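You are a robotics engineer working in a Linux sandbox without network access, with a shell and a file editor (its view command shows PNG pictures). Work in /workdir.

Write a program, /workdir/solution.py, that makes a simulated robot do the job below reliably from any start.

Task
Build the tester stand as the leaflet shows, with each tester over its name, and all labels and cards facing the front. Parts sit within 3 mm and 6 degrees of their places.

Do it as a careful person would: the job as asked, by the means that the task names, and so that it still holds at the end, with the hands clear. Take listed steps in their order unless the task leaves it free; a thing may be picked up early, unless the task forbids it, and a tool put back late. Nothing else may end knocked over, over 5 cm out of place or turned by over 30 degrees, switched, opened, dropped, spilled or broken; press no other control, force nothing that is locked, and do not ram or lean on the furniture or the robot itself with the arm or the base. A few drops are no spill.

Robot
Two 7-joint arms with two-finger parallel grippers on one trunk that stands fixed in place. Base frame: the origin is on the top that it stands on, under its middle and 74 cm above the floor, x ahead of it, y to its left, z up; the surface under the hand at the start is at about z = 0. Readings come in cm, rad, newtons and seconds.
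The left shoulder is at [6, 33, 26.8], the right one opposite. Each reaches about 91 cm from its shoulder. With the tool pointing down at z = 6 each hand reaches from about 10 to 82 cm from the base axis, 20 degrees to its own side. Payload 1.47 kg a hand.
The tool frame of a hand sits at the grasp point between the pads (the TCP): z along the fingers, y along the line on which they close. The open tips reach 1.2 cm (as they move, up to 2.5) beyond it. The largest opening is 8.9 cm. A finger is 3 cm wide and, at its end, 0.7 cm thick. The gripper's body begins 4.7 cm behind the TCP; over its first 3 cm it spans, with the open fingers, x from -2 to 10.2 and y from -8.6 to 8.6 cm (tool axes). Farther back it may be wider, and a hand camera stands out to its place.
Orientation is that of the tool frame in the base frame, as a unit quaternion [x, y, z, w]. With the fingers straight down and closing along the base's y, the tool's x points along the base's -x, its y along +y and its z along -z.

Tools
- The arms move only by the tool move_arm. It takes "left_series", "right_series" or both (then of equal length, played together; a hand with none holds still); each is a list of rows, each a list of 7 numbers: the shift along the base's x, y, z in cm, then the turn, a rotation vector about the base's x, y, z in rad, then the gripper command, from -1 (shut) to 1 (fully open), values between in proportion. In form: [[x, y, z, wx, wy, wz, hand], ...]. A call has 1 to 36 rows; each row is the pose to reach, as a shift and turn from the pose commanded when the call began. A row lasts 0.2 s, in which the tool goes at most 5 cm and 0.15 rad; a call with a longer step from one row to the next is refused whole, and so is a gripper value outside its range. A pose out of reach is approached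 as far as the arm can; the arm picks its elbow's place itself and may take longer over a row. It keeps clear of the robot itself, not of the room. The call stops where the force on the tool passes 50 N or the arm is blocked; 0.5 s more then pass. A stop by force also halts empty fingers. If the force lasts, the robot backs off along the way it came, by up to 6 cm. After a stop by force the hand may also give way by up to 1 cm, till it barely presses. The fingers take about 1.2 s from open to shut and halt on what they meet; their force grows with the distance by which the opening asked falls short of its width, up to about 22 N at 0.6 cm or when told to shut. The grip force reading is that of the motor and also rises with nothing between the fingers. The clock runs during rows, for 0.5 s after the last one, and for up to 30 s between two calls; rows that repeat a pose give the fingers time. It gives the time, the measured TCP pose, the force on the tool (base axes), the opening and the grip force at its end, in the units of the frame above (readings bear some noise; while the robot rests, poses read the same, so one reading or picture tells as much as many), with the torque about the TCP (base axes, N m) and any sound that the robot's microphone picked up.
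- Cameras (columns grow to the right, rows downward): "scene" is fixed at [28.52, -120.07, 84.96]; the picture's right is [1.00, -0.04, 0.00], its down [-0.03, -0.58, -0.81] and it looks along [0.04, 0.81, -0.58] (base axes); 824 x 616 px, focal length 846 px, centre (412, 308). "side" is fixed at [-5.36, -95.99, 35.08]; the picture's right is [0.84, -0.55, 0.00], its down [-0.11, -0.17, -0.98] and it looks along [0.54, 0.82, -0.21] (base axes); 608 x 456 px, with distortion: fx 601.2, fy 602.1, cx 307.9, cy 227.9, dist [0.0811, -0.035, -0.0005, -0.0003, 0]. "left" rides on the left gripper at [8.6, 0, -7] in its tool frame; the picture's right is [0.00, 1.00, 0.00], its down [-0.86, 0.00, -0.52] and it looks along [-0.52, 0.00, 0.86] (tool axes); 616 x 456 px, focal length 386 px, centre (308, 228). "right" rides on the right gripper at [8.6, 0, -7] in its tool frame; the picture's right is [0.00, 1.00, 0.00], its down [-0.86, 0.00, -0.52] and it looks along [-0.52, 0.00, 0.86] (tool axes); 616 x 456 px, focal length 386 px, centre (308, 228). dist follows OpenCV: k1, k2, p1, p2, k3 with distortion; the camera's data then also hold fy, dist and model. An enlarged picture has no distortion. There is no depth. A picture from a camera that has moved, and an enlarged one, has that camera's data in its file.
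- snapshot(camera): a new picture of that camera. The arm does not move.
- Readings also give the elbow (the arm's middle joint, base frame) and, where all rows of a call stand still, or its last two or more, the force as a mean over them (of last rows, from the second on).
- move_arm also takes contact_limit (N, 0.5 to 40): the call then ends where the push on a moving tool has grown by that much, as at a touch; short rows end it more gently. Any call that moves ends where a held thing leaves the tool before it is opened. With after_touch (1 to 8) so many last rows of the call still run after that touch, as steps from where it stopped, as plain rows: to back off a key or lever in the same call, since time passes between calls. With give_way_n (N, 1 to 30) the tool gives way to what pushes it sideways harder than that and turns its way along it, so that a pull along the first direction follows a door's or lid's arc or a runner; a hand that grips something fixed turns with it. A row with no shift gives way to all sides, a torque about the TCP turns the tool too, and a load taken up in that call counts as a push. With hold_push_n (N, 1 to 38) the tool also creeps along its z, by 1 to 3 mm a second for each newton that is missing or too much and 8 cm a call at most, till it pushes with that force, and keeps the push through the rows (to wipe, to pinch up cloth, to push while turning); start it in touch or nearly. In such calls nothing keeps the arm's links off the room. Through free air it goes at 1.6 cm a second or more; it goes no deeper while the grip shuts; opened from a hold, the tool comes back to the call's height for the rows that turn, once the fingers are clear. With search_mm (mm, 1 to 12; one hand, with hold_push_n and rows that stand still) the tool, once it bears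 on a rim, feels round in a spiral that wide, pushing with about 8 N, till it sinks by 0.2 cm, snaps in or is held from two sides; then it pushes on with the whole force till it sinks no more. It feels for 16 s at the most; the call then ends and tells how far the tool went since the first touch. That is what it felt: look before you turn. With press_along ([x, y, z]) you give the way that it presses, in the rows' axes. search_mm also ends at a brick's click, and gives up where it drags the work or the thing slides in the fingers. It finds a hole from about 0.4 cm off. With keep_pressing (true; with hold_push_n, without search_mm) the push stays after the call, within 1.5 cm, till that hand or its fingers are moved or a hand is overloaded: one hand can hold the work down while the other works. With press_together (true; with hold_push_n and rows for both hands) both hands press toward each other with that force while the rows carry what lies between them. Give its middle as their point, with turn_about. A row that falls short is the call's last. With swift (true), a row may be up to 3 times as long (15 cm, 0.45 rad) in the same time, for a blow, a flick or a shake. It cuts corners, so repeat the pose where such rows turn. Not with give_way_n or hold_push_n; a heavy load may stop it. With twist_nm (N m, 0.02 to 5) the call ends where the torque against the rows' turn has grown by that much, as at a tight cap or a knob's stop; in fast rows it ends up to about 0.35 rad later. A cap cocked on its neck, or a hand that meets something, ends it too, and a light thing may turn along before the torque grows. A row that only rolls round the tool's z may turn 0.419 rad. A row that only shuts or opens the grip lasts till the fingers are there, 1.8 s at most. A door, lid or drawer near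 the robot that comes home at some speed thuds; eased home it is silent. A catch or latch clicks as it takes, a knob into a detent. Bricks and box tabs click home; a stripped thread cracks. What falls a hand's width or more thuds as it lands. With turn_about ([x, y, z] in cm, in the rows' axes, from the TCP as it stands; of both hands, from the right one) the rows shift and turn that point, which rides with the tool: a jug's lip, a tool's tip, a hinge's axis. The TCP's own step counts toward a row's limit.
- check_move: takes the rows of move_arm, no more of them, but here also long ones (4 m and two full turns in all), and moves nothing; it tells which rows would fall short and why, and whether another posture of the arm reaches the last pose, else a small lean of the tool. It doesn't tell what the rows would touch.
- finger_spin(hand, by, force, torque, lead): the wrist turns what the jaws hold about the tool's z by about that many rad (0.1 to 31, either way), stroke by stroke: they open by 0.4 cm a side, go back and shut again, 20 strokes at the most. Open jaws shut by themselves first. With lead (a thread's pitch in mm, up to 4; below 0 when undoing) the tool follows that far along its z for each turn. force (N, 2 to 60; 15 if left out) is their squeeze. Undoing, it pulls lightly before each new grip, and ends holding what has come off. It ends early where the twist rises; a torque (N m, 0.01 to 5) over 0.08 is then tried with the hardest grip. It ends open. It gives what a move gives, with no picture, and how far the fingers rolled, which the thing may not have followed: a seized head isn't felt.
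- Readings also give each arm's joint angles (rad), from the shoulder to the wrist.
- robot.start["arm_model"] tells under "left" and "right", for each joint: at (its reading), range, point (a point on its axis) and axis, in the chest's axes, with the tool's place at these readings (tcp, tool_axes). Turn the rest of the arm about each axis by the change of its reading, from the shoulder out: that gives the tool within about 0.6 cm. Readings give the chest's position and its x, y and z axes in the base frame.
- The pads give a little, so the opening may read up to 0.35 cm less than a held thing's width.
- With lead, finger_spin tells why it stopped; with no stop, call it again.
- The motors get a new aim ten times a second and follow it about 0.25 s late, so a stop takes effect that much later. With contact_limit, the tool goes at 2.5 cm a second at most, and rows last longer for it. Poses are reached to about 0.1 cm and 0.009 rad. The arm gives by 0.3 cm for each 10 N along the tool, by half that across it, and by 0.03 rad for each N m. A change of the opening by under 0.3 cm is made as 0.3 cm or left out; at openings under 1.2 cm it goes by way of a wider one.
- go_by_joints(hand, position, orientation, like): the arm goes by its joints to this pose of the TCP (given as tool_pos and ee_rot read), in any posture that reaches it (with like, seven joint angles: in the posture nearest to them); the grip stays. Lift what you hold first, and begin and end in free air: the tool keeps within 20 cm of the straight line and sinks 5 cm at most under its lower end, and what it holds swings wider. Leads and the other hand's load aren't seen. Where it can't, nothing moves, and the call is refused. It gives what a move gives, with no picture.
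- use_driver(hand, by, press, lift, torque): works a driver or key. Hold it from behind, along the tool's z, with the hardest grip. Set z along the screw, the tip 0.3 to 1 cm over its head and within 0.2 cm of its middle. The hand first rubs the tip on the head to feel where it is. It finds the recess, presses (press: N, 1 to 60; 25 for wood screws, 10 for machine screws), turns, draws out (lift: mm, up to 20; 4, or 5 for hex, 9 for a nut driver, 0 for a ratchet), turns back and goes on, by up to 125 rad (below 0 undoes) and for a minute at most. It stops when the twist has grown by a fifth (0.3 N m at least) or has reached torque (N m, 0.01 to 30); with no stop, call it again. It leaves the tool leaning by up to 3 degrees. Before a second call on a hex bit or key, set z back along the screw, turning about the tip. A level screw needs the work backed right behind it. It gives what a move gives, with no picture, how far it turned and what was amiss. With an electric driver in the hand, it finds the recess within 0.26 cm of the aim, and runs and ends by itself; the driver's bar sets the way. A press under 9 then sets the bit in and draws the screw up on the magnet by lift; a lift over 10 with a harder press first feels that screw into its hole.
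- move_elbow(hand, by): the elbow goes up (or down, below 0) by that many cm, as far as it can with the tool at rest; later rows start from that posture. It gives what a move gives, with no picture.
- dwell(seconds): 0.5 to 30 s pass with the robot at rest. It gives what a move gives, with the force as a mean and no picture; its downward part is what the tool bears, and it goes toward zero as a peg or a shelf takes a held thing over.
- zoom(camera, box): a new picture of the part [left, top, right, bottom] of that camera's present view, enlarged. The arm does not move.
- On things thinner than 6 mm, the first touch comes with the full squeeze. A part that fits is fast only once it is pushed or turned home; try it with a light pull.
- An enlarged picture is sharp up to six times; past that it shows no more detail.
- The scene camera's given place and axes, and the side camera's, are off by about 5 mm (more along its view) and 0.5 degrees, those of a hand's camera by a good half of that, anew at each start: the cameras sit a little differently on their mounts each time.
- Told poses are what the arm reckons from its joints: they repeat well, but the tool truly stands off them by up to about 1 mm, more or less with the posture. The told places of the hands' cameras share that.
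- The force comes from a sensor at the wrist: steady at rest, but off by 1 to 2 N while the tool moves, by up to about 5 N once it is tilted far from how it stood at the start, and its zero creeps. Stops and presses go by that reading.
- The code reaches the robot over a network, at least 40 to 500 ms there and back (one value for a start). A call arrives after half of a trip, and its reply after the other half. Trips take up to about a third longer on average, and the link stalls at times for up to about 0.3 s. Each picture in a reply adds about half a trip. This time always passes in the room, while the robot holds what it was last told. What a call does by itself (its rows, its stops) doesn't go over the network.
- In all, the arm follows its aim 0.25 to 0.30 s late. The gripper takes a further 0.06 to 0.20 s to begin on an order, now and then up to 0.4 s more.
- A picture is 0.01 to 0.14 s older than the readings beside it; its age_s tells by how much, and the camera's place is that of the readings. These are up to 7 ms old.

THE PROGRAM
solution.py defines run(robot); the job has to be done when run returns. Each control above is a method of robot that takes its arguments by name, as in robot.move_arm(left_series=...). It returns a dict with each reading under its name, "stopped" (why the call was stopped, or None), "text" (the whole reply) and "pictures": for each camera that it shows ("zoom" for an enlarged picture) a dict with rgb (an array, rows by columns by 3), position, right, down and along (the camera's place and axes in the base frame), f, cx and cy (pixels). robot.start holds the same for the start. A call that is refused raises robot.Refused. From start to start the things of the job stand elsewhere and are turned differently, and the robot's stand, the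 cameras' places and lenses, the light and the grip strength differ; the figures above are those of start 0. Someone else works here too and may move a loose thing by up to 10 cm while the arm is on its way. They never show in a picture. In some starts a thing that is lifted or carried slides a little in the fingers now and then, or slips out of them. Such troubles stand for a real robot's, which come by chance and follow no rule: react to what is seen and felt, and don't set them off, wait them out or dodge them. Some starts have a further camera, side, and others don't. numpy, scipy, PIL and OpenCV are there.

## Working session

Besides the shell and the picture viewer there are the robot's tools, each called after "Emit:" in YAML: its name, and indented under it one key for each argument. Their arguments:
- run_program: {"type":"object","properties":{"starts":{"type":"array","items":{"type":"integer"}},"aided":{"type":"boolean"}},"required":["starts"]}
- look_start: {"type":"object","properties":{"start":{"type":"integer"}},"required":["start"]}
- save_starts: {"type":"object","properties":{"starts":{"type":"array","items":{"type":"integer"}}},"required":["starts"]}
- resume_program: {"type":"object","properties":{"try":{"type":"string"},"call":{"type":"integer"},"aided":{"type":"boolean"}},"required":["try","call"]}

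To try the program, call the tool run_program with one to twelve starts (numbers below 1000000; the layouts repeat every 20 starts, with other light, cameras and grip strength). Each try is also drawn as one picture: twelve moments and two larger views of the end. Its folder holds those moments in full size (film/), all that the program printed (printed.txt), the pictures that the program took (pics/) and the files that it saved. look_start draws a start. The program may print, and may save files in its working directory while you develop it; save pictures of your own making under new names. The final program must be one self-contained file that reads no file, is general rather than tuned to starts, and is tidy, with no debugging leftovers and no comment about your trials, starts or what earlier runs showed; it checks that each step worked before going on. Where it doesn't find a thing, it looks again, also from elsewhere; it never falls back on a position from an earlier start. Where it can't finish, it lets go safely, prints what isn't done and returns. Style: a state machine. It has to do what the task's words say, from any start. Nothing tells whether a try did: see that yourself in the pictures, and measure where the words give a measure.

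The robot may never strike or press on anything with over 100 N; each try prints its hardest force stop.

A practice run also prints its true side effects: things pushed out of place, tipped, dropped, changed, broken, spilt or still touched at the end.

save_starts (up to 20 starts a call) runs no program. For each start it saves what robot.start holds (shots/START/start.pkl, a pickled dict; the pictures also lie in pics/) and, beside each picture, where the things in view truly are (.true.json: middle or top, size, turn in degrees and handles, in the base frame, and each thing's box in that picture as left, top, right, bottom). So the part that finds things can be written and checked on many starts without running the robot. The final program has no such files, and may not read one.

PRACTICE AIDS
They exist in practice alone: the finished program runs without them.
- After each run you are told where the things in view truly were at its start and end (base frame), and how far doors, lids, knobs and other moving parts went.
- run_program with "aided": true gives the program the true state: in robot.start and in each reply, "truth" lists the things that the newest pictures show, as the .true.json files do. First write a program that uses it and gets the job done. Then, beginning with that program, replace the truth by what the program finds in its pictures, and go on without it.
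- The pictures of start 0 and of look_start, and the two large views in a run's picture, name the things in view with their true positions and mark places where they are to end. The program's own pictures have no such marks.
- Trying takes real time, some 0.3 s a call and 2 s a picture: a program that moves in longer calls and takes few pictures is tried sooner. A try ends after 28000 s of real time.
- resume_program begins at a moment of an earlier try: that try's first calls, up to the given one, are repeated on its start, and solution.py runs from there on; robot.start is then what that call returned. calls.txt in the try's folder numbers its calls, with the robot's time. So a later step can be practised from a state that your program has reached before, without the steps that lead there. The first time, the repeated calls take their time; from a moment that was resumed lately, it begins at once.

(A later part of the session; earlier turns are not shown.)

```bash
cd /workdir; cat src/f_robot.py src/g_find.py
```

```text
# ---------------------------------------------------------------- the robot

SIDES = ("left", "right")
ROWS_PER_CALL = 36
ELBOW_HEIGHT = 50.0
HOME_POSTURE = np.radians([30, -40, -35, 114, -22, 100, -121])


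class Trouble(Exception):
    """A step did not work as meant."""


def other(side):
    return SIDES[1 - SIDES.index(side)]


def wrapped(degrees):
    return (degrees + 180) % 360 - 180


def hand_yaw(tool):
    """The hand's turn about the vertical; 0 with its camera toward the robot."""
    return np.degrees(np.arctan2(-tool[0, 1], tool[1, 1]))


def hand_pose(at, yaw=0.0, lean=0.0):
    return pose(at) @ spin(EZ, yaw - 90) @ spin(EX, lean) @ FINGERS_DOWN


@dataclass
class Leg:
    """A straight move of the tool, during which it turns about the vertical by the given angle."""
    start: np.ndarray
    end: np.ndarray
    turn: float = 0.0

    def poses(self, shares):
        rest = step_between(self.start, pose(self.end[:3, 3], (spin(EZ, -self.turn) @ self.end)[:3, :3]))
        poses = [stepped(self.start, share * rest) for share in shares]
        for share, T in zip(shares, poses):
            T[:3, :3] = spin(EZ, share * self.turn)[:3, :3] @ T[:3, :3]
        return poses

    def count(self, cm, degrees):
        rest = apart(self.start, spin(EZ, -self.turn) @ self.end)[1]
        return int(max(apart(self.start, self.end)[0] / cm, (abs(self.turn) + rest) / degrees)) + 1

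    def even(self, cm, degrees):
        count = self.count(cm, degrees)
        return self.poses(np.arange(1, count + 1) / count)

    def eased(self, cm, degrees):
        count = self.count(cm, degrees)
        pace = np.minimum(1, (1 + np.minimum(np.arange(count + 2), np.arange(count + 2)[::-1])) / 3)
        return self.poses(np.cumsum(pace) / pace.sum()) + [self.end]


class Rig:
    """The two arms and their cameras."""

    def __init__(self, robot):
        self.robot, self.reply = robot, robot.start
        self.opening = {side: OPEN for side in SIDES}
        self.mount = {side: Mount() for side in SIDES}
        self.lens, self.on_tool, self.shoulder, self.roll_sign = {}, {}, {}, {}
        for side in SIDES:
            self.lens[side] = View(robot.start["pictures"][side], side)
            self.on_tool[side] = inverse(self.tool(side)) @ self.lens[side].told
            model = robot.start["arm_model"][side]
            self.shoulder[side] = np.add(robot.start["chest position"], model["point"][0])
            self.roll_sign[side] = -np.sign(np.dot(model["axis"][6], self.tool(side)[:3, 2]))

    def tool(self, side):
        return pose(self.reply[side + "_tool_pos"], Rotation.from_quat(self.reply[side + "_ee_rot"]).as_matrix())

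    def home(self, side):
        return hand_pose((34, 1.45 * self.shoulder[side][1], 40), 60 * np.sign(self.shoulder[side][1]))

    def width(self, side):
        return float(np.clip(self.reply[side + "_grip_width"], 0, OPEN))

    def roll(self, side):
        return np.degrees(self.reply[side + "_joint angles"][6])

    def rows(self, side, start, poses):
        rows, last = [], np.zeros(3)
        for T in poses:
            step = step_between(start, T)
            options = step[3:] + 2 * np.pi * np.outer((0, -1, 1), unit(step[3:]))
            last = options[np.argmin(np.linalg.norm(options - last, axis=1))]
            rows.append([*map(float, step[:3]), *map(float, last), 2 * self.opening[side] / OPEN - 1])
        return rows

    def reaches(self, side, legs):
        poses = [T for leg in legs for T in leg.even(25, 50)]
        try:
            reply = self.robot.check_move(**{side + "_series": self.rows(side, self.tool(side), poses)})
        except self.robot.Refused:
            return False
        return "fall short" not in reply["text"]

    def play(self, side, poses, **options):
        """Moves through the poses, one a row. Returns why the arm stopped early, or None."""
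        start = self.tool(side)
        while poses:
            count = sum(1 for _ in itertools.takewhile(lambda T: apart(start, T)[1] < 165, poses[:ROWS_PER_CALL]))
            rows = self.rows(side, start, poses[:count])
            self.reply = self.robot.move_arm(**{side + "_series": rows}, **options)
            start, poses = poses[count - 1], poses[count:]
            if self.reply["stopped"]:
                return self.reply["stopped"]
            distance, angle = apart(start, self.tool(side))
            if distance > 0.8 or angle > 3:
                return "fell short"
        return None

    def follow(self, side, legs, pace=4.0):
        stopped = self.play(side, [T for leg in legs for T in leg.eased(pace, 7.5)])
        sag = ELBOW_HEIGHT - self.reply[side + "_elbow"][2]
        if sag > 8 and not stopped:
            self.reply = self.robot.move_elbow(hand=side, by=float(sag))
        return stopped

    def weight(self, side):
        return -self.reply[side + "_contact_force"][2]

    def feel(self, side, target, pace, force):
        """Goes straight to the target, pace cm a row, but no further than a touch."""
        return self.play(side, Leg(self.tool(side), target).even(pace, 3), contact_limit=force)

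    def in_home_posture(self, side):
        return np.abs(HOME_POSTURE - self.reply[side + "_joint angles"]).max() < 0.3

    def take_home_posture(self, side):
        """Goes home by the joints, which unwinds the wrist and lifts the elbow."""
        home = self.home(side)
        turn = Rotation.from_matrix(home[:3, :3]).as_quat()
        try:
            self.reply = self.robot.go_by_joints(
                hand=side, position=home[:3, 3].tolist(), orientation=turn.tolist(), like=HOME_POSTURE.tolist())
        except self.robot.Refused as refusal:
            if apart(self.tool(side), home)[0] > 3:
                raise Trouble(f"the {side} arm can't get out of the way") from refusal

    def grip(self, side, opening):
        self.opening[side] = opening
        self.play(side, [self.tool(side)])

    def viewpoint(self, side, target, distance, yaw, lean, off_axis=0.0):
        """The tool pose at which the camera has the target that far away, off_axis degrees from its middle."""
        turn = hand_pose((0, 0, 0), yaw, lean)
        seen = carry(self.on_tool[side] @ spin(EX, off_axis), EZ * distance)
        return pose(target - carry(turn, seen)) @ turn

    def arm(self, side):
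        shoulder = self.shoulder[side]
        return Arm([shoulder * (1, 1, 0), shoulder, self.reply[side + "_elbow"], carry(self.tool(side), -EZ * WRIST)])

    def view(self, side, picture, error):
        hands = [Placed(self.tool(s), gripper_shape(self.width(s), s != side)) for s in SIDES]
        return View(picture, side, self.mount[side], error, hands + [self.arm(s) for s in SIDES])

    def snapshot(self, side, error=None):
        return self.view(side, self.robot.snapshot(camera=side)["pictures"][side], error)

    def close_up(self, side, points, margin=1.0, error=None):
        """An enlarged picture of what surrounds the points."""
        lens = self.lens[side]
        lens.told, lens.mount = self.tool(side) @ self.on_tool[side], self.mount[side]
        pixels, depth = lens.project(np.atleast_2d(points))
        pad = margin * lens.f / np.median(depth)
        low, high = np.clip([pixels.min(axis=0) - pad, pixels.max(axis=0) + pad], 0, lens.size)
        size = lens.size * np.clip(np.max((high - low) / lens.size), 1 / 6, 1)
        if size[0] > 0.9 * lens.size[0]:
            return self.snapshot(side, error)
        corner = np.clip((low + high - size) / 2, 0, lens.size - size)
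        reply = self.robot.zoom(camera=side, box=[int(v) for v in (*corner, *(corner + size))])
        return self.view(side, reply["pictures"]["zoom"], error)


# ---------------------------------------------------------------- finding things

WORK_AREA = np.array([8.0, -62.0]), np.array([48.0, 62.0])
GRID, SEARCH_RADIUS = 0.5, 22.0
DIRECTIONS = 8
TIPS = (15, 30, 42, 54, 64, 73, 82, 90, 98, 107, 118, 135, 180)
INKED, BLANK = 0.045, 0.025


def colour_match(rgb, colour):
    """How well shares of white match a colour, in light or shade."""
    level = np.maximum(rgb.max(axis=-1), 0.02)
    tint = np.linalg.norm(rgb / level[..., None] - np.divide(colour, max(colour)), axis=-1)
    return np.exp(-0.5 * ((tint / 0.14) ** 2 + (np.log(level / max(colour)) / 0.6) ** 2))


def in_sight(view, points, others):
    seen = view.within(view.project(points)[0], 2)
    for other in [*view.limbs, *others]:
        seen &= ~other.hides(points, view.eye, 0.05)
    return seen


def has_colours(views, thing, others):
    """Whether the pictures have a thing's colours where they should."""
    matches = []
    for view in views if thing.colours else ():
        local = thing.shape.surface(carry(inverse(thing.T), view.eye))
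        local = local[in_sight(view, carry(thing.T, local), [other for other in others if isinstance(other, Part)])]
        rgb = sample(view.blurred(1.4), view.project(carry(thing.T, local))[0]) / view.mount.white
        matches += list(np.max([colour_match(rgb, colour) * shown for colour, shown in thing.paint(local)], axis=0))
    return len(matches) < 3 or np.mean(matches) > 0.25


def direction_bins(normals):
    return np.arctan2(normals[..., 1], normals[..., 0]) / np.pi * DIRECTIONS


def edge_nearness(view, known):
    """For each direction, how near each pixel is to an edge across it that no known thing explains."""
    image = 16 * np.sqrt(cv2.GaussianBlur(view.rgb, (0, 0), 1.0))
    slopes = np.stack([cv2.Sobel(image, cv2.CV_32F, 1, 0), cv2.Sobel(image, cv2.CV_32F, 0, 1)])
    strongest = np.linalg.norm(slopes, axis=0).argmax(axis=-1)
    dx, dy = np.take_along_axis(slopes, strongest[None, ..., None], -1)[..., 0]
    edges = cv2.Canny(dx.astype(np.int16), dy.astype(np.int16), 10, 22, L2gradient=True)
    for thing in known:
        for pixel in EdgeMatch(view, thing, 0.2, known).pixels:
            cv2.circle(edges, [int(v + 0.5) for v in pixel], 2, 0, -1)
    direction, near = direction_bins(np.dstack([dx, dy])), []
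    for k in range(DIRECTIONS):
        across = np.abs((direction - k + DIRECTIONS / 2) % DIRECTIONS - DIRECTIONS / 2) < 1
        distance = cv2.distanceTransform(np.uint8(~((edges > 0) & across)), cv2.DIST_L2, 3)
        near.append(np.exp(-0.5 * (np.minimum(distance, 20) / 2.5) ** 2))
    return np.array(near) - 0.4 * np.mean(near, axis=0)


class Clues:
    """Rates how well one picture shows a thing at a pose T, moved by each of many shifts."""

    def __init__(self, view, thing, known):
        self.view, self.thing, self.nearness = view, thing, edge_nearness(view, known)
        self.matches = {colour: colour_match(view.blurred(1.4) / view.mount.white, colour) for colour in thing.colours}

    def pixels(self, points, shifts):
        """Rows and columns of the shifted points, and which of them are in the picture."""
        camera = self.view.camera
        x, y, z = np.float32(carry(inverse(camera), points).T)[:, None] + np.float32(shifts @ camera[:3, :3]).T[..., None]
        scale = np.float32(self.view.f) / np.maximum(z, 1)
        column, row = ((v * scale + float(middle + 0.5)).astype(np.int32) for v, middle in zip((x, y), self.view.centre))
        inside = (column > 0) & (column < self.view.size[0]) & (row > 0) & (row < self.view.size[1])
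        return row * inside, column * inside, inside

    def colour(self, T, shifts):
        if not self.matches:
            return np.ones(len(shifts))
        local = self.thing.shape.surface(carry(inverse(T), self.view.eye))
        row, column, inside = self.pixels(carry(T, local), shifts)
        likeness = np.max([self.matches[colour][row, column] * shown for colour, shown in self.thing.paint(local)], axis=0)
        return np.minimum(1, 1.5 * (likeness * inside).sum(axis=1) / max(len(local), 1))

    def outline(self, T, shifts):
        local, across, weight = self.thing.shape.contour(carry(inverse(T), self.view.eye), self.view.f)
        some = np.searchsorted(np.cumsum(weight), (np.arange(60) + 0.5) / 60 * weight.sum())
        direction = np.round(direction_bins(across[some] @ T[:3, :3].T @ self.view.camera[:3, :3])).astype(int)
        row, column, inside = self.pixels(carry(T, local[some]), shifts)
        return (self.nearness[direction % DIRECTIONS, row, column] * inside).mean(axis=1)


class Terrain:
    """The heights of what a part may come to rest on, or against, around a place."""

    CELL, CELLS = 0.25, 300

    def __init__(self, middle, things):
        self.middle, self.heights = middle[:2], np.zeros((self.CELLS, self.CELLS), np.float32)
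        boxes = [carry(thing.T, box_corners(*box)) for thing in things for box in thing.shape.boxes]
        for corners in sorted(boxes, key=lambda corners: corners[:, 2].max()):
            outline = cv2.convexHull(self.cells(corners[:, :2] - self.middle) + self.CELLS // 2)
            cv2.fillConvexPoly(self.heights, outline, float(corners[:, 2].max()))
        self.beside = cv2.dilate(self.heights, np.ones((5, 5), np.uint8))

    def cells(self, offsets):
        return np.round(offsets / self.CELL).astype(np.int32)

    def rests(self, thing, T, offsets):
        """Of the level offsets from a pose T, those at which a thing is at rest, each with the height for that."""
        skin = carry(T, thing.skin) - (*self.middle, 0)
        skin = skin[np.argsort(skin[:, 2])]
        tiles = np.round(skin[:, :2] / max(1.2, thing.height / 7))
        under = skin[np.unique(tiles, axis=0, return_index=True)[1]]
        index = ((self.cells(offsets) + self.CELLS // 2) @ [1, self.CELLS])[:, None] + self.cells(under[:, :2]) @ [1, self.CELLS]
        height = (self.heights.take(index) - np.float32(under[:, 2])).max(axis=1)
        touches = height[:, None] + np.float32(under[:, 2]) - self.beside.take(index) < 0.6
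        along = under[:, :2] @ unit(T[:2, 2])
        steady = touches[:, along < 0.3].any(axis=1) & touches[:, along > -0.3].any(axis=1)
        return np.c_[offsets, height][steady]


def attitudes(thing, fallen):
    """The ways in which a thing may be turned, with its middle over the origin."""
    if not isinstance(thing, Part):
        return [spin(EZ, yaw) for yaw in range(-132, -47, 3) if not fallen]
    if fallen:
        rolls = (0, 90)[:len(thing.flanks()) // 2]
        turns = [spin(EZ, yaw) @ spin(EX, tip) @ spin(EZ, roll)
                 for yaw, tip, roll in itertools.product(range(0, 360, 8), TIPS, rolls)
                 if tip <= 90 or not thing.reversible]
    else:
        turns = [spin(EZ, yaw) for yaw in range(0, 180, 12) if thing.stands_alone]
    return [turn @ shift(z=-thing.height / 2) for turn in turns]


def guesses(views, thing, kit, near, fallen):
    """The poses around a place at which the pictures seem to show a thing, the likeliest first."""
    known = kit.things(thing)
    clues, terrain = [Clues(view, thing, known) for view in views], Terrain(near, known)
    steps = np.arange(-SEARCH_RADIUS, SEARCH_RADIUS + GRID, GRID)
    offsets = np.array(list(itertools.product(steps, steps)))
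    offsets = offsets[np.all((offsets + near[:2] > WORK_AREA[0]) & (offsets + near[:2] < WORK_AREA[1]), axis=1)]
    rated = []
    for T in (shift(*near[:2]) @ T for T in attitudes(thing, fallen)):
        shifts = terrain.rests(thing, T, offsets) if isinstance(thing, Part) else np.pad(offsets, ((0, 0), (0, 1)))
        colour = np.mean([clue.colour(T, shifts) for clue in clues], axis=0)
        shifts, colour = shifts[colour > 0.35], colour[colour > 0.35]
        if len(shifts):
            scores = colour * np.mean([clue.outline(T, shifts) for clue in clues], axis=0)
            rated += [(scores[i], pose(shifts[i]) @ T) for i in np.argsort(-scores)[:6]]
    taken = []
    for score, T in sorted(rated, key=lambda entry: -entry[0]):
        if score > 0.15 and all(thing.displacement(T, other) > 0.9 for other in taken):
            taken.append(T)
            yield T


def ink(view, part, others):
    """The contrast of fine detail on the face that a part turns to the camera; None if it is hidden."""
    eye = carry(inverse(part.T), view.eye)
    points = carry(part.T, part.label_points(-np.sign(eye[1]), 64))
    seen = in_sight(view, points.reshape(-1, 3), others).reshape(64, 64)
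    seen = cv2.erode(np.uint8(seen), np.ones((9, 9), np.uint8)) > 0
    if seen.mean() < 0.4 or abs(unit(eye - EZ * part.height / 2)[1]) < 0.15:
        return None
    face = np.log(sample(view.blurred(0.7), view.project(points)[0]).mean(axis=-1) + 10)
    detail = cv2.GaussianBlur(face, (0, 0), 1.2) - cv2.GaussianBlur(face, (0, 0), 1.2, sigmaY=5)
    return np.percentile(np.abs(detail[seen]), 80)


def shows_print(view, part, others):
    """Whether the face that a part turns to the camera bears its writing; None if that is unclear."""
    contrast = ink(view, part, others)
    return None if contrast is None or BLANK < contrast < INKED else bool(contrast >= INKED)
```

```bash
cd /workdir; cat src/h_plan.py src/i_move.py
```

```text
# ---------------------------------------------------------------- planning

TIGHT, ROOMY = 0.3, 1.5
HOVER_GAP = 0.5
CARRY_GAP, SAG = 3.2, 1.5
OVER_TESTERS = 12.5
RELAY_COST = 2.0
SPOT_PITCH = 4.5


def clearance(points, things, enough=3.0):
    """The least distance from the points to the table and the things, up to enough."""
    least = min(enough, points[:, 2].min())
    low, high = points.min(axis=0) - enough, points.max(axis=0) + enough
    for thing in things:
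        corners = carry(thing.T, thing.corners)
        if np.all(corners.max(axis=0) > low) and np.all(corners.min(axis=0) < high):
            local = carry(inverse(thing.T), points)
            local = local[box_distance(local, *thing.shape.bounds) < least]
            if len(local):
                least = min(least, thing.shape.distance(local).min())
    return least


def approach_clearance(tool, opening, things):
    """How near the gripper comes to anything as it goes straight down to the tool pose."""
    points = carry(tool, gripper_skin(opening))
    points = points[points[:, 2] < 23]
    least = clearance(points, things)
    for lift in (1.5, 3, 5, 7.5, 10, 13):
        if least > 0:
            least = min(least, clearance(points + EZ * lift, things))
    return least


@dataclass
class Load:
    """A part in a hand: its pose in the tool frame now and when it was gripped, and where it was taken from."""
    part: Part
    grasp: Grasp
    held: np.ndarray
    gripped: np.ndarray
    origin: np.ndarray


@dataclass
class Plan:
    """Which hand takes a part from a pose, how, and where it sets it down.

    That is its seat, or else a place from which one of the sequels can take it there.
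    """
    side: str
    grasp: Grasp
    start: np.ndarray
    goal: np.ndarray
    cost: float
    sequels: list = ()
    in_reach: bool = None

    @property
    def final(self):
        return not self.sequels


def cheapest(plans):
    return sorted((plan for plan in plans if plan.cost < np.inf), key=lambda plan: plan.cost)


def best_stops(choices):
    """Of the lists of plans that lead on from different poses, the best, cut down to their best plans."""
    return sorted((cheapest(plans)[:3] for plans in choices if plans), key=lambda plans: plans[0].cost)[:30]


class Planner:
    def __init__(self, rig, kit):
        self.rig, self.kit, self.costs = rig, kit, {}

    def stretch_cost(self, side, tool):
        """Grows where the arm is too folded or too stretched for a pose."""
        wrist = carry(tool, -EZ * WRIST)
        distance = np.linalg.norm(wrist - self.rig.shoulder[side])
        columns = np.array([shoulder[:2] for shoulder in self.rig.shoulder.values()])
        gap = np.linalg.norm(carry(tool, gripper_skin(3.0, 3.0))[:, None, :2] - columns, axis=-1).min()
        if not 19 < distance < 71 or gap < 5.5:
            return np.inf
        return (max(0, 28 - distance) / 5 + max(0, distance - 62) / 5 + max(0, 9 - gap) / 3
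                + max(0, abs(self.easy_roll(side, tool)) - 160) / 50)

    def easy_roll(self, side, tool):
        """The wrist's roll at a pose with the elbow up; it is at its ends with the camera toward the elbow."""
        reach = carry(tool, -EZ * WRIST) - self.rig.shoulder[side]
        forearm = np.degrees(np.arctan2(reach[1], reach[0])) - 15 * np.sign(self.rig.shoulder[side][1])
        return wrapped(180 + self.rig.roll_sign[side] * (hand_yaw(tool) - forearm))

    def turns(self, side, start, end, roll):
        """The ways to turn from start to end, each with the wrist's roll after it, the likeliest first."""
        easy = self.easy_roll(side, end)
        nearest = wrapped(hand_yaw(end) - hand_yaw(start))
        options = []
        for turn in (nearest, nearest - 360, nearest + 360):
            rough = roll + self.rig.roll_sign[side] * turn
            options.append((turn, rough + wrapped(easy - rough)))
        return sorted((option for option in options if abs(option[1]) < 215),
                      key=lambda option: abs(option[0]) + 12 * max(0, abs(option[1]) - 170))

    def route(self, start, end, turn, opening, load=None):
        """Up, across and down again, as low as leaves room for the hand and for its load, even if that sags."""
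        hand, things = gripper_skin(round(opening, 1), 1.5), self.kit.obstacles(load and load.part)

        def room_at(T):
            cargo = [carry(raised(T, -sag) @ load.held, load.part.skin) for sag in (0, SAG)] if load else []
            return clearance(np.vstack([carry(T, hand), *cargo]), things)

        room = ROOMY if load else min(ROOMY, room_at(start) - 0.05, room_at(end) - 0.05)
        for level in np.arange(min(start[2, 3], end[2, 3]), 55, 1.5):
            across = Leg(*(raised(T, max(0.0, level - T[2, 3])) for T in (start, end)), turn)
            if all(room_at(T) >= room for T in [across.start, *across.even(1.5, 7)]):
                break
            room = ROOMY
        legs = [Leg(start, across.start), across, Leg(across.end, end)]
        return [leg for leg in legs if leg is across or apart(leg.start, leg.end)[0] > 0.05]

    def routes(self, side, end, load=None):
        start = self.rig.tool(side)
        for turn, _ in self.turns(side, start, end, self.rig.roll(side)):
            yield self.route(start, end, turn, self.rig.width(side), load)

    def lift_height(self, part, T):
        """How far a part has to rise from a pose to be clear of a holder, socket or pocket there."""
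        skin = carry(T, part.skin)
        for lift in np.arange(CARRY_GAP, 14, 0.5):
            if clearance(skin + EZ * (lift - SAG), self.kit.things(part)) > ROOMY:
                return lift
        return CARRY_GAP + part.depth

    def hover(self, part, T, grasp):
        """The pose above a grasp at which the fingers are clear of the part and of any tester beside it."""
        tool = T @ grasp.tool
        tips = carry(tool, gripper_skin(grasp.approach_opening, 1.5))[:, 2].min()
        return raised(tool, max(carry(T, part.corners)[:, 2].max() + 2.5, OVER_TESTERS) - tips)

    def grasp_costs(self, part, T, grasp, opening):
        """For each hand, how awkward it is to hold a part at a pose and to come and go there."""
        tool = T @ grasp.tool
        if tool[2, 2] > -0.45 or abs(tool[2, 1]) > 0.5:
            return np.full(2, np.inf)
        key = tool.tobytes(), opening
        if key not in self.costs:
            self.costs[key] = self.tool_costs(part, tool, grasp.width, opening)
        return self.costs[key]

    def tool_costs(self, part, tool, width, opening):
        costs = np.array([self.stretch_cost(side, tool) for side in SIDES])
        costs += 3 * abs(tool[2, 1]) + max(0, 135 - tilt(tool)) / 8
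        things, eye = self.kit.obstacles(part), carry(tool, self.rig.on_tool[SIDES[0]][:3, 3])
        if costs.min() == np.inf or any(thing.hides(tool[None, :3, 3], eye, 0.0)[0] for thing in things):
            return np.full(2, np.inf)
        room = min(approach_clearance(tool, opening, things), clearance(carry(tool, gripper_skin(width)), things),
                   clearance(carry(tool, wrist_skin()), set(things) - {self.kit.trunk}) - 1.0)
        return costs + (2.5 * max(0, 1.0 - room) if room > TIGHT else np.inf)

    def seats(self, part):
        seat = self.kit.stand.T @ part.seat
        return [seat] if part.label else [seat, seat @ spin(EZ, 180)]

    def endings(self, part, holds):
        """The grasps with which a part can be seated: each with the seat and the costs for both hands."""
        found = []
        for grasp, seat in itertools.product(holds, self.seats(part)):
            costs = self.grasp_costs(part, raised(seat, part.drop), grasp, grasp.release_opening)
            if costs.min() < np.inf:
                found.append((grasp, seat, costs + grasp.cost + 0.5 * max(0, (seat @ grasp.tool)[0, 0] + 0.5)))
        return sorted(found, key=lambda ending: ending[2].min())

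    def free_poses(self, part, attitudes):
        """Poses, within the span of the boards, at which a part rests on one level top with room around it."""
        kit, things = self.kit, self.kit.obstacles(part)
        span = np.vstack([carry(base.T, base.corners) for base in kit.things(*kit.parts)])
        rows = np.arange(span[:, 1].min() + 3, span[:, 1].max() - 2, SPOT_PITCH)
        for x, y, attitude in itertools.product(np.arange(span[:, 0].max() - 3, 12, -SPOT_PITCH), rows, attitudes):
            T = kit.set_on_floor(part, shift(x, y) @ attitude @ shift(z=-part.height / 2))
            corners = carry(T, part.corners)
            floors = kit.floor(part, 0.8 * corners + 0.2 * corners.mean(axis=0))
            footprint = carry(T, part.skin) * (1, 1, 0) + EZ * (floors[0] + 1)
            if np.ptp(floors) == 0 and floors[0] < STAND_TOP and clearance(footprint, things) > 0.8:
                yield T

    def standing_poses(self, part):
        return self.free_poses(part, [spin(EZ, turn) for turn in (-90, -135, -45, -180, 0)])

    def lying_poses(self, part):
        """Free poses on a flank that a fallen part is near to having up, with its top not pointing away."""
        nearness = [flank @ part.T[2, :3] for flank in part.flanks()]
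        ups = [flank for flank, near in zip(part.flanks(), nearness) if near > max(nearness) - 0.3]
        tipped = [pose(turn=[-EZ, np.cross(up, -EZ), up]) for up in ups]
        return self.free_poses(part, [spin(EZ, turn) @ T for T in tipped for turn in (0, -45, 45, -90, 90)])

    def direct_plans(self, part, start, endings):
        return cheapest(Plan(side, grasp, start, seat, cost) for grasp, seat, put in endings
                        for side, cost in zip(SIDES, put + self.grasp_costs(part, start, grasp, grasp.approach_opening)))

    def relay_plans(self, part, starts, holds, stops, fee):
        """Plans that take a part to one of the stops, each of which is given as the plans that lead on from it."""
        takes = [(start, grasp, grasp.cost + self.grasp_costs(part, start, grasp, grasp.approach_opening))
                 for start, grasp in itertools.product(starts, holds)]
        takes = sorted((take for take in takes if take[2].min() < np.inf), key=lambda take: take[2].min())
        return cheapest(Plan(side, grasp, start, sequels[0].start, fee + sequels[0].cost + cost / 2, sequels)
                        for sequels, (start, grasp, take) in itertools.product(stops, takes[:12])
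                        for side, cost in zip(SIDES, take + self.grasp_costs(part, sequels[0].start, grasp,
                                                                             grasp.release_opening)))

    def plans(self, part, relays):
        """All ways to get a part to its seat or nearer to it, the best first, given the relays that it has had."""
        self.costs.clear()
        holds = part.grasps + part.low_grasps * part.fallen
        starts = [part.T] + [part.T @ upended(part.height)] * (part.reversible and part.fallen)
        endings, fee = self.endings(part, holds), RELAY_COST * (1 + 2 * relays)
        direct = cheapest(plan for start in starts for plan in self.direct_plans(part, start, endings))
        limit = fee + 1 + min((put.min() for _, _, put in endings), default=0)
        good = [plan for plan in direct if plan.cost < limit][:8]
        yield from good
        standing = best_stops(self.direct_plans(part, T, endings[:5]) for T in self.standing_poses(part) if part.stands_alone)
        yield from cheapest(direct[len(good):] + self.relay_plans(part, starts, holds, standing, fee))[:60]
        if part.stands_alone and part.fallen:
            lying = best_stops(self.direct_plans(part, T, endings) + self.relay_plans(part, [T], holds, standing[:6], fee)
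                               for T in self.lying_poses(part))
            yield from self.relay_plans(part, starts, holds, lying, fee)[:30]

    def workable(self, part, plan):
        """Whether the arms, from where they are, can go through a plan and on from there to the seat."""
        return self.in_reach(part, plan) and (plan.final or any(self.workable(part, sequel) for sequel in plan.sequels))

    def in_reach(self, part, plan):
        if plan.in_reach is None:
            plan.in_reach = any(self.rig.reaches(plan.side, legs) for legs in self.rehearsals(part, plan))
        return plan.in_reach

    def rehearsals(self, part, plan):
        """The whole way of the hand through a plan, for each way in which its wrist might turn."""
        side, grasp = plan.side, plan.grasp
        here, hover, take = self.rig.tool(side), self.hover(part, plan.start, grasp), plan.start @ grasp.tool
        lifted = raised(take, self.lift_height(part, plan.start))
        put = raised(plan.goal, plan.final * part.drop) @ grasp.tool
        above = raised(plan.goal, CARRY_GAP + plan.final * part.depth) @ grasp.tool
        load = Load(part, grasp, inverse(grasp.tool), inverse(grasp.tool), plan.start)
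        for turn, roll in self.turns(side, here, hover, self.rig.roll(side)):
            legs = self.route(here, hover, turn, grasp.approach_opening) + [Leg(hover, take), Leg(take, lifted)]
            for onward, _ in self.turns(side, lifted, above, roll):
                yield legs + self.route(lifted, above, onward, grasp.width, load) + [Leg(above, put)]


# ---------------------------------------------------------------- getting about

LOOK_FLOOR = 20.0


def bearing_merit(target, azimuth, elevation):
    """Rates a camera's place by how nearly it lies in a direction from the target (azimuth 0: in front)."""
    wanted = carry(spin(EZ, azimuth) @ spin(EY, elevation), -EX)
    return lambda eye: -np.degrees(np.arccos(np.clip(unit(eye - target) @ wanted, -1, 1))) / 15


class Mover:
    """Takes the hands along planned routes, the idle one out of the other's way."""

    def __init__(self, rig, planner):
        self.rig, self.planner = rig, planner
        self.working = None

    def hand(self, side):
        return Thing("hand", gripper_shape(self.rig.width(side), True), self.rig.tool(side))

    def go(self, side, end, load=None):
        """Returns whether there was a way."""
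        for legs in self.planner.routes(side, end, load):
            if self.in_the_way(side, legs, load):
                if self.working == other(side):
                    continue
                self.park(other(side))
            if self.make_room(side, legs):
                stopped = self.rig.follow(side, legs)
                if stopped:
                    raise Trouble(f"the {side} hand was stopped on its way: {stopped}")
                return True
        return False

    def make_room(self, side, legs):
        """Returns whether an arm can follow the legs, if need be after parking the other one."""
        if self.rig.reaches(side, legs):
            return True
        if self.working == other(side) or self.rig.in_home_posture(other(side)):
            return False
        self.park(other(side))
        return self.rig.reaches(side, legs)

    def in_the_way(self, side, legs, load):
        """Whether the other hand is near a route."""
        points = gripper_skin(round(self.rig.width(side), 1), 3.0)
        if load:
            points = np.vstack([points, carry(load.held, load.part.corners)])
        swept = np.vstack([carry(T, points) for leg in legs for T in leg.even(4, 15)])
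        hand, room = self.hand(other(side)), 3.0 if self.working == other(side) else 8.0
        return hand.shape.distance(carry(inverse(hand.T), swept)).min() < room

    def go_home(self, side):
        """Returns whether there was a way."""
        rig, home = self.rig, self.rig.home(side)
        if apart(rig.tool(side), home)[0] < 3:
            return True
        legs = next((legs for legs in self.planner.routes(side, home) if rig.reaches(side, legs)), None)
        return bool(legs) and not rig.follow(side, legs)

    def park(self, side):
        """Brings an arm home, if need be after the other one, or else by its joints from high above the work."""
        rig = self.rig
        if not (self.go_home(side) or self.working != other(side) and self.go_home(other(side)) and self.go_home(side)):
            here = rig.tool(side)
            rig.follow(side, [Leg(here, raised(here, max(0.0, 36 - here[2, 3])))])
        if not rig.in_home_posture(side):
            if rig.tool(side)[2, 3] < 28:
                raise Trouble(f"the {side} hand can't rise")
            rig.take_home_posture(side)

    def vantages(self, side, target, distance, merit):
        """Tool poses, well above the work, from which the camera has the target in its middle."""
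        planner, found = self.planner, []
        obstacles = planner.kit.obstacles() + [self.hand(other(side))] * (self.working == other(side))
        for yaw, lean in itertools.product(range(-135, 136, 15), (-30, -15, 0, 10, 20, 30)):
            tool = self.rig.viewpoint(side, target, distance, yaw, lean, 4)
            cost = planner.stretch_cost(side, tool) + abs(yaw) / 400
            if cost < np.inf:
                found.append((cost - merit(carry(tool, self.rig.on_tool[side][:3, 3])), tool))
        for _, tool in sorted(found, key=lambda entry: entry[0]):
            points = carry(tool, gripper_skin(round(self.rig.width(side), 1), 3.0))
            if points[:, 2].min() > LOOK_FLOOR and clearance(points, obstacles, 5.0) > 3.5:
                yield tool

    def look(self, side, target, distance, merit):
        """Brings a camera to the best place that it can reach. Returns whether it reached any."""
        return any(self.go(side, tool) for tool in itertools.islice(self.vantages(side, target, distance, merit), 8))

    def nudge(self, side, target):
        """Corrects the tool's pose finely: a small lift on the way frees the joints of their friction."""
        here = self.rig.tool(side)
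        way = Leg(raised(here, 0.3), raised(target, 0.4)).even(1.0, 3)
        stopped = self.rig.play(side, way + [way[-1], raised(target, 0.15), target, target])
        if stopped:
            raise Trouble(f"the {side} hand was stopped in a small move: {stopped}")
```

```bash
cd /workdir; cat src/j_eyes.py
```

```text
# ---------------------------------------------------------------- looking

DOUBTFUL, SEEN, FOUND, FAIR, SURE = 0.5, 0.65, 0.75, 0.82, 0.9
MOUNT_ERROR = [0.3, 0.3, 0.6, 0.3, 0.3, 0.3]
ARM_ERROR = [0.05, 0.05, 0.05, 0.07, 0.07, 0.07]
ARMS_APART = [0.1, 0.1, 0.1, 0.12, 0.12, 0.12]
SOCKETED = [0.1, 0.1, 0.04, 0.4, 0.4, 1.0]
STANDING = [1.0, 1.0, 0.04, 0.2, 0.2, 10]
LYING = [1.0, 1.0, 0.06, 1.0, 1.0, 10]
RESTING = [1.0, 1.0, 0.3, 4, 4, 10]
TUMBLED = [0.5, 0.5, 0.5, 8, 8, 8]
STAND_ERROR = [0.3, 0.3, 0.1, 0.15, 0.15, 1.0]
SEAT_PLAY = [0.03, 0.03, 0.02, 0.3, 0.3, 0.5]
SLOT_PLAY, SLOT_LEAN = [0.1, 0.03, 0.02, 1.0, 0.3, 0.5], 4.0
MATE_ERROR = [0.1, 0.1, 0.05, 1.0, 1.0, 1.0]
GRIP_ERROR = [0.3, 0.08, 0.3, 0.7, 3.0, 2.0]
WIDE, NARROW = (1.0, 0.6, 0.3, 0.15, 0.1), (0.3, 0.15, 0.1)
SAGS = (0.0, 0.5, 1.0, 1.5, 2.0, 2.5)
SWINGS = (-6, 6, -14, 14, -25, 25)


def nearer_first(place):
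    return SIDES if place[1] > 0 else SIDES[::-1]


class Eyes:
    """Keeps the poses of the things true to what the hands' cameras show."""

    def __init__(self, rig, kit, mover):
        self.rig, self.kit, self.mover = rig, kit, mover

    def picture(self, side, thing, margin=2.0, error=None):
        return self.rig.close_up(side, carry(thing.T, thing.corners), margin, error)

    def settle(self, thing, views, spread, reaches):
        """Fits a thing to pictures, of which the last is trusted most."""
        free = {thing: spread, **{view.error: (ARM_ERROR, view.told) for view in views[:-1]}}
        free.update({view.error: (MOUNT_ERROR, view.told) for view in views if view.mount.white is None})
        for view in views:
            view.error.T = np.eye(4)
        fit(views, [thing], free, reaches, self.kit.things(thing))

    def ways_to_rest(self, thing):
        """How a thing may rest near its pose, the most bound first: each a pose and its likely error."""
        ways = [(socket @ spin(EZ, 180 * (socket[:3, 0] @ thing.T[:3, 0] < 0)), SOCKETED)
                for socket in self.kit.sockets(thing) if apart(socket, thing.T)[0] < 1.0 and not thing.fallen]
        about = pose(thing.middle())
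        ways.append((self.kit.laid_flat(thing), (LYING, about) if thing.fallen else STANDING))
        return ways + [(thing.T, (TUMBLED if thing.fallen else RESTING, about))] * isinstance(thing, Part)

    def best_rest(self, thing, views, rating):
        """Gives a thing the pose nearby that explains the pictures best. Returns its rating."""
        best, best_pose = 0.0, thing.T
        for (thing.T, spread), reaches in itertools.product(self.ways_to_rest(thing), (NARROW, WIDE)):
            self.settle(thing, views, spread, reaches)
            score = rating()
            if score > best + 0.03 and self.kit.has_room(thing):
                best, best_pose = score, thing.T
            if best > SURE:
                break
        thing.T = best_pose
        return best

    def track(self, side, thing):
        """Refines a thing's pose from where the hand is. Returns whether it is about where it was thought."""
        view, before, others = self.picture(side, thing), thing.T, self.kit.things(thing)
        for views in [thing.views[-2:] + [view]] + [[view]] * bool(thing.views):
            score = self.best_rest(thing, views, lambda: min(support([v], thing, others) for v in views))
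            enough = SEEN if has_colours([view], thing, others) else SURE
            if score > enough and thing.displacement(before, thing.T) < 1.0:
                thing.views = views
                self.kit.follow_stand()
                return True
            thing.T = before
        return False

    def overlook(self, sides, at, azimuth=0.0, elevation=72.0):
        """Brings the camera of one of the sides over a place. Returns that side, or None."""
        at = np.array([at[0], at[1], 3.0])
        return next((side for side in sides if self.mover.look(side, at, 42, bearing_merit(at, azimuth, elevation))), None)

    def scan(self, sides, at, thing=None):
        """Pictures of a place from three directions, enlarged if they are to show one thing."""
        posted = (self.overlook(sides, at, *bearing) for bearing in ((-55, 58), (55, 58), (0, 72)))
        return [self.picture(side, thing) if thing else self.rig.snapshot(side) for side in posted if side]

    def inspect(self, part):
        """Measures a fallen part closely and tells its pose from those that look like it."""
        views, others, seen = self.scan(nearer_first(part.middle()), part.middle(), part), self.kit.things(part), []
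        for part.T in [part.T @ turn for turn in (np.eye(4), *part.lookalikes)]:
            self.best_rest(part, views, lambda: support(views, part, others))
            seen.append((evidence(views, part, others), part.T))
        part.T = max(seen, key=lambda entry: entry[0])[1]
        part.views = [view for view in views if support([view], part, others) > FOUND]
        if len(part.views) < 2:
            part.known = False
            raise Trouble(f"it is not clear how the {part.name} lies")

    def weigh(self, thing, views):
        """How well pictures show a thing near its pose, and those that do; in doubt a closer look decides."""
        others = self.kit.things(thing)
        score = self.best_rest(thing, views, lambda: support(views, thing, others, least=0.45))
        if score < DOUBTFUL or not has_colours(views, thing, others):
            return 0.0, []
        if score < SURE:
            close = self.picture(views[-1].side, thing)
            if is_clear(close, thing, others):
                wide, views = views, views + [close]
                score = self.best_rest(thing, views, lambda: np.average(
                    [support(wide, thing, others, least=0.45), support([close], thing, others)], weights=(1, 2)))
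        return score, [view for view in views if support([view], thing, others, least=0.45) > FOUND]

    def search(self, thing, views, near):
        """Looks for a thing in pictures of a place: in its sockets, standing, fallen. Returns whether it is there."""
        kit, before = self.kit, thing.T
        free = [T for T in kit.sockets(thing) if all(apart(T, part.T)[0] > 1 for part in kit.things(thing))]
        best, best_pose, best_views = 0.0, None, []
        for tries, least, enough in ((free, SEEN, SEEN), (guesses(views, thing, kit, near, False), FOUND, SURE),
                                     (guesses(views, thing, kit, near, True), FOUND, SURE)):
            for thing.T in itertools.islice(tries, 8):
                score, showing = self.weigh(thing, views)
                if score > max(best, least):
                    best, best_pose, best_views = score, thing.T, showing
                if best > enough:
                    break
            if best > min(enough, FAIR):
                break
        if best_pose is None:
            thing.T = before
            return False
        thing.T, thing.views, thing.known = best_pose, best_views, True
        if isinstance(thing, Part) and thing.displacement(before, thing.T) > 0.6:
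            thing.on_stand = None
        kit.follow_stand()
        return True

    def has_strayed(self, thing, views):
        """Whether the pictures show the place of a thing well, and show that it is not there."""
        others = self.kit.things(thing)
        clear = [view for view in views if view.mount.white is not None and is_clear(view, thing, others)]
        return bool(clear) and (support(clear, thing, others, 0.2) < 0.45 or not has_colours(clear, thing, others))

    def take_stock(self, sides, at, *but):
        """Looks a place over and finds anew what has strayed there. Returns the pictures."""
        views = self.scan(sides, at)
        for thing in self.kit.things(*but):
            if self.has_strayed(thing, views):
                self.search(thing, views, thing.middle())
        return views

    def hunt(self, thing, near, sides=None):
        """Searches for a thing around a place, and then all over the table."""
        thing.known = False
        everywhere = [np.array([27.0, y, 0]) for y in (-28, 0, 28)]
        for place in [near] + sorted(everywhere, key=lambda place: abs(place[1] - near[1])):
            views = self.take_stock(sides or nearer_first(place), place)
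            if views and self.search(thing, views, place):
                return views
        raise Trouble(f"the {thing.name} is not to be seen")

    def find(self, thing, sides=None):
        """Finds a thing where it was, or else wherever it is."""
        near = thing.middle() if thing.known else self.kit.likely_place(thing)
        side = thing.known and self.overlook(sides or nearer_first(near), near)
        if not (side and self.track(side, thing)):
            self.hunt(thing, near, sides)

    def calibrate(self, side):
        """Finds how a camera sits on its hand, from views of the stand from several sides."""
        stand, mount, views = self.kit.stand, self.rig.mount[side], []
        middle = carry(stand.T, EZ * STAND_TOP)
        for azimuth, elevation, distance in ((0, 82, 34), (-75, 58, 35), (0, 50, 38), (75, 58, 35)):
            if self.mover.look(side, middle, distance, bearing_merit(middle, azimuth, elevation)):
                views.append(self.picture(side, stand, 1.5))
        for errors, reaches in (({}, WIDE), ({view.error: (ARM_ERROR, view.told) for view in views}, NARROW[1:])):
            stand.T = levelled(stand.T, 0.0)
            fit(views, [stand], {stand: [1.0, 1.0, 0.03, 0.02, 0.02, 3.0], mount: MOUNT_ERROR, **errors}, reaches)
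        if len(views) < 3 or min(support([view], stand) for view in views) < SEEN:
            return False
        plain = carry(stand.T, list(itertools.product((-7, -4, 4, 7), (-3, 3), [STAND_TOP])))
        mount.white = np.median(np.vstack([sample(view.rgb, view.project(plain)[0]) for view in views]), axis=0)
        stand.views = []
        return True

    def face_merit(self, part):
        """Rates a camera's place by how well it sees one of a part's two faces."""
        others = self.kit.things(part)

        def merit(eye):
            ray = unit(carry(inverse(part.T), eye) - EZ * part.height / 2)
            points = carry(part.T, part.label_points(-np.sign(ray[1]), 3))
            hidden = np.any([thing.hides(points.reshape(-1, 3), eye, 0.3) for thing in others], axis=0)
            return 6 * abs(ray[1]) * (1 - 1.5 * hidden.mean())
        return merit

    def read_label(self, part):
        """Turns a part's frame so that its front is the printed face. Returns whether it could tell."""
        for side in nearer_first(part.middle()):
            if self.mover.look(side, part.middle(), 38, self.face_merit(part)) and self.track(side, part):
                printed = shows_print(part.views[-1], part, self.kit.things(part))
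                if printed is not None:
                    from_front = carry(inverse(part.T), part.views[-1].eye)[1] < 0
                    part.T = part.T @ spin(EZ, 0 if printed == from_front else 180)
                    return True
        return False

    def watch_seat(self, watcher, part, azimuth):
        """Brings the free hand's camera to where it sees a part over its seat. Returns whether it could."""
        stand = self.kit.stand
        mouth = carry(stand.T @ part.seat, EZ * (part.depth + 1))
        keys = carry(raised(stand.T @ part.seat, part.depth + 0.3), part.corners[::2] * [1.05, 1.05, 0])
        blockers = self.kit.things(part, stand, *self.kit.posts) + [self.mover.hand(other(watcher))]
        outward = -np.sign(self.rig.shoulder[watcher][1])
        bearing = bearing_merit(mouth, heading(stand.T) + 90 + outward * (90 - azimuth), 40)

        def merit(eye):
            return bearing(eye) - 4 * np.any([thing.hides(keys, eye, 0.1) for thing in blockers], axis=0).mean()
        return self.mover.look(watcher, mouth, 40, merit)

    def seat_pictures(self, side, part):
        """Pictures of a part and its seat from one place: a wide one and close ones of what has to meet."""
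        error, stand = Placed(), self.kit.stand
        mouth = raised(stand.T @ part.seat, part.depth)
        groups = np.split(part.corners[::2], 2 if part is self.kit.header else 1)
        whole = np.vstack([carry(part.T, part.corners), carry(stand.T, stand.corners)])
        return [self.rig.close_up(side, whole, 1.0, error)] + [
            self.rig.close_up(side, np.vstack([carry(part.T, group), carry(mouth, group)]), 3.0, error)
            for group in groups]

    def fit_load(self, tool, load, views):
        """Finds how a part lies in the fingers, where it may have slid. Returns whether it is there."""
        part, others, spread = load.part, self.kit.things(load.part), (GRIP_ERROR, tool)
        sagged = [raised(tool @ load.gripped, -sag) for sag in SAGS]
        score = best_fit(views, part, [(T, spread, NARROW) for T in [tool @ load.held, *sagged]], others, 0.96)
        if score < FAIR:
            tips = tool @ shift(z=finger_tip(load.grasp.width) - 1)
            swung = [tips @ spin(EY, swing) @ inverse(tips) @ T for swing in (0, *SWINGS) for T in sagged[::2]]
            tries = [(part.T, spread, NARROW[2:])] + [(T, spread, WIDE[1:]) for T in swung]
            score = best_fit(views, part, tries, others, FAIR)
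        if score < SEEN:
            part.T = tool @ load.held
        load.held = inverse(tool) @ part.T
        return score >= SEEN

    def check_load(self, side, load):
        """Looks whether a hand still holds its part, and how."""
        tool = self.rig.tool(side)
        load.part.T = tool @ load.held
        return self.fit_load(tool, load, [self.picture(side, load.part, 3.0)])

    def measure_load(self, side, load, azimuths):
        """Measures a held part against the stand with both hands' cameras. Returns whether both were seen."""
        kit, rig, part, stand = self.kit, self.rig, load.part, self.kit.stand
        tool = rig.tool(side)
        part.T, stand.T = tool @ load.held, levelled(stand.T, 0.0)
        watched = [view for azimuth in azimuths if self.watch_seat(other(side), part, azimuth)
                   for view in self.seat_pictures(other(side), part)]
        views = watched + self.seat_pictures(side, part)
        free = {stand: STAND_ERROR, part: (GRIP_ERROR, tool), **{view.error: (ARMS_APART, view.told) for view in watched}}
        mates = [mate for mate in kit.mates(part) if mate.seated]
        fit(views, [stand], {holder: free[holder] for holder in free if holder is not part}, WIDE, kit.things(stand))
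        kit.follow_stand()
        if support(views, stand, kit.things(stand)) < SEEN:
            raise Trouble("the stand has moved")
        if not self.fit_load(tool, load, views):
            return False
        free.update({mate: MATE_ERROR for mate in mates})
        fit(views, [stand, part, *mates], free, NARROW[1:], kit.things())
        for mate in mates:
            mate.on_stand = inverse(stand.T) @ mate.T
        kit.follow_stand()
        load.held, stand.views = inverse(tool) @ part.T, []
        return True

    def measure_seated(self, parts, views):
        """Measures parts that stand in their seats. Returns those that the pictures show there."""
        kit, stand = self.kit, self.kit.stand
        fit(views, [stand], {view.error: (ARMS_APART, view.told) for view in views}, NARROW, kit.things(stand))
        return [part for part in parts if self.fit_seated(part, views) > SEEN]

    def fit_seated(self, part, views):
        """Fits a part within the play of its seat, unless the pictures clearly show it elsewhere."""
        seat, others = self.kit.seat_line(part, part.T), self.kit.things(part)
        leans = (0, -SLOT_LEAN, SLOT_LEAN) if part is self.kit.ticket else (0,)
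        play = SLOT_PLAY if part is self.kit.ticket else SEAT_PLAY
        snug = best_fit(views, part, [(seat @ spin(EX, lean), play, NARROW) for lean in leans], others, SURE)
        if snug < FAIR:
            in_seat = part.T
            loose = best_fit(views, part, [(seat, RESTING, WIDE)], others, SURE)
            if loose > snug + 0.2:
                return loose
            part.T = in_seat
        return snug

    def front_pictures(self, parts):
        """Pictures of the stand and of parts on it, from the front left and the front right."""
        stand, views = self.kit.stand, []
        middle = carry(stand.T, EZ * 7)
        for side, azimuth in zip(SIDES, (-28, 28)):
            if self.mover.look(side, middle, 44, bearing_merit(middle, heading(stand.T) + 90 + azimuth, 42)):
                error = Placed()
                views += [self.picture(side, thing, 2.5, error) for thing in (stand, *parts)]
        return views
```

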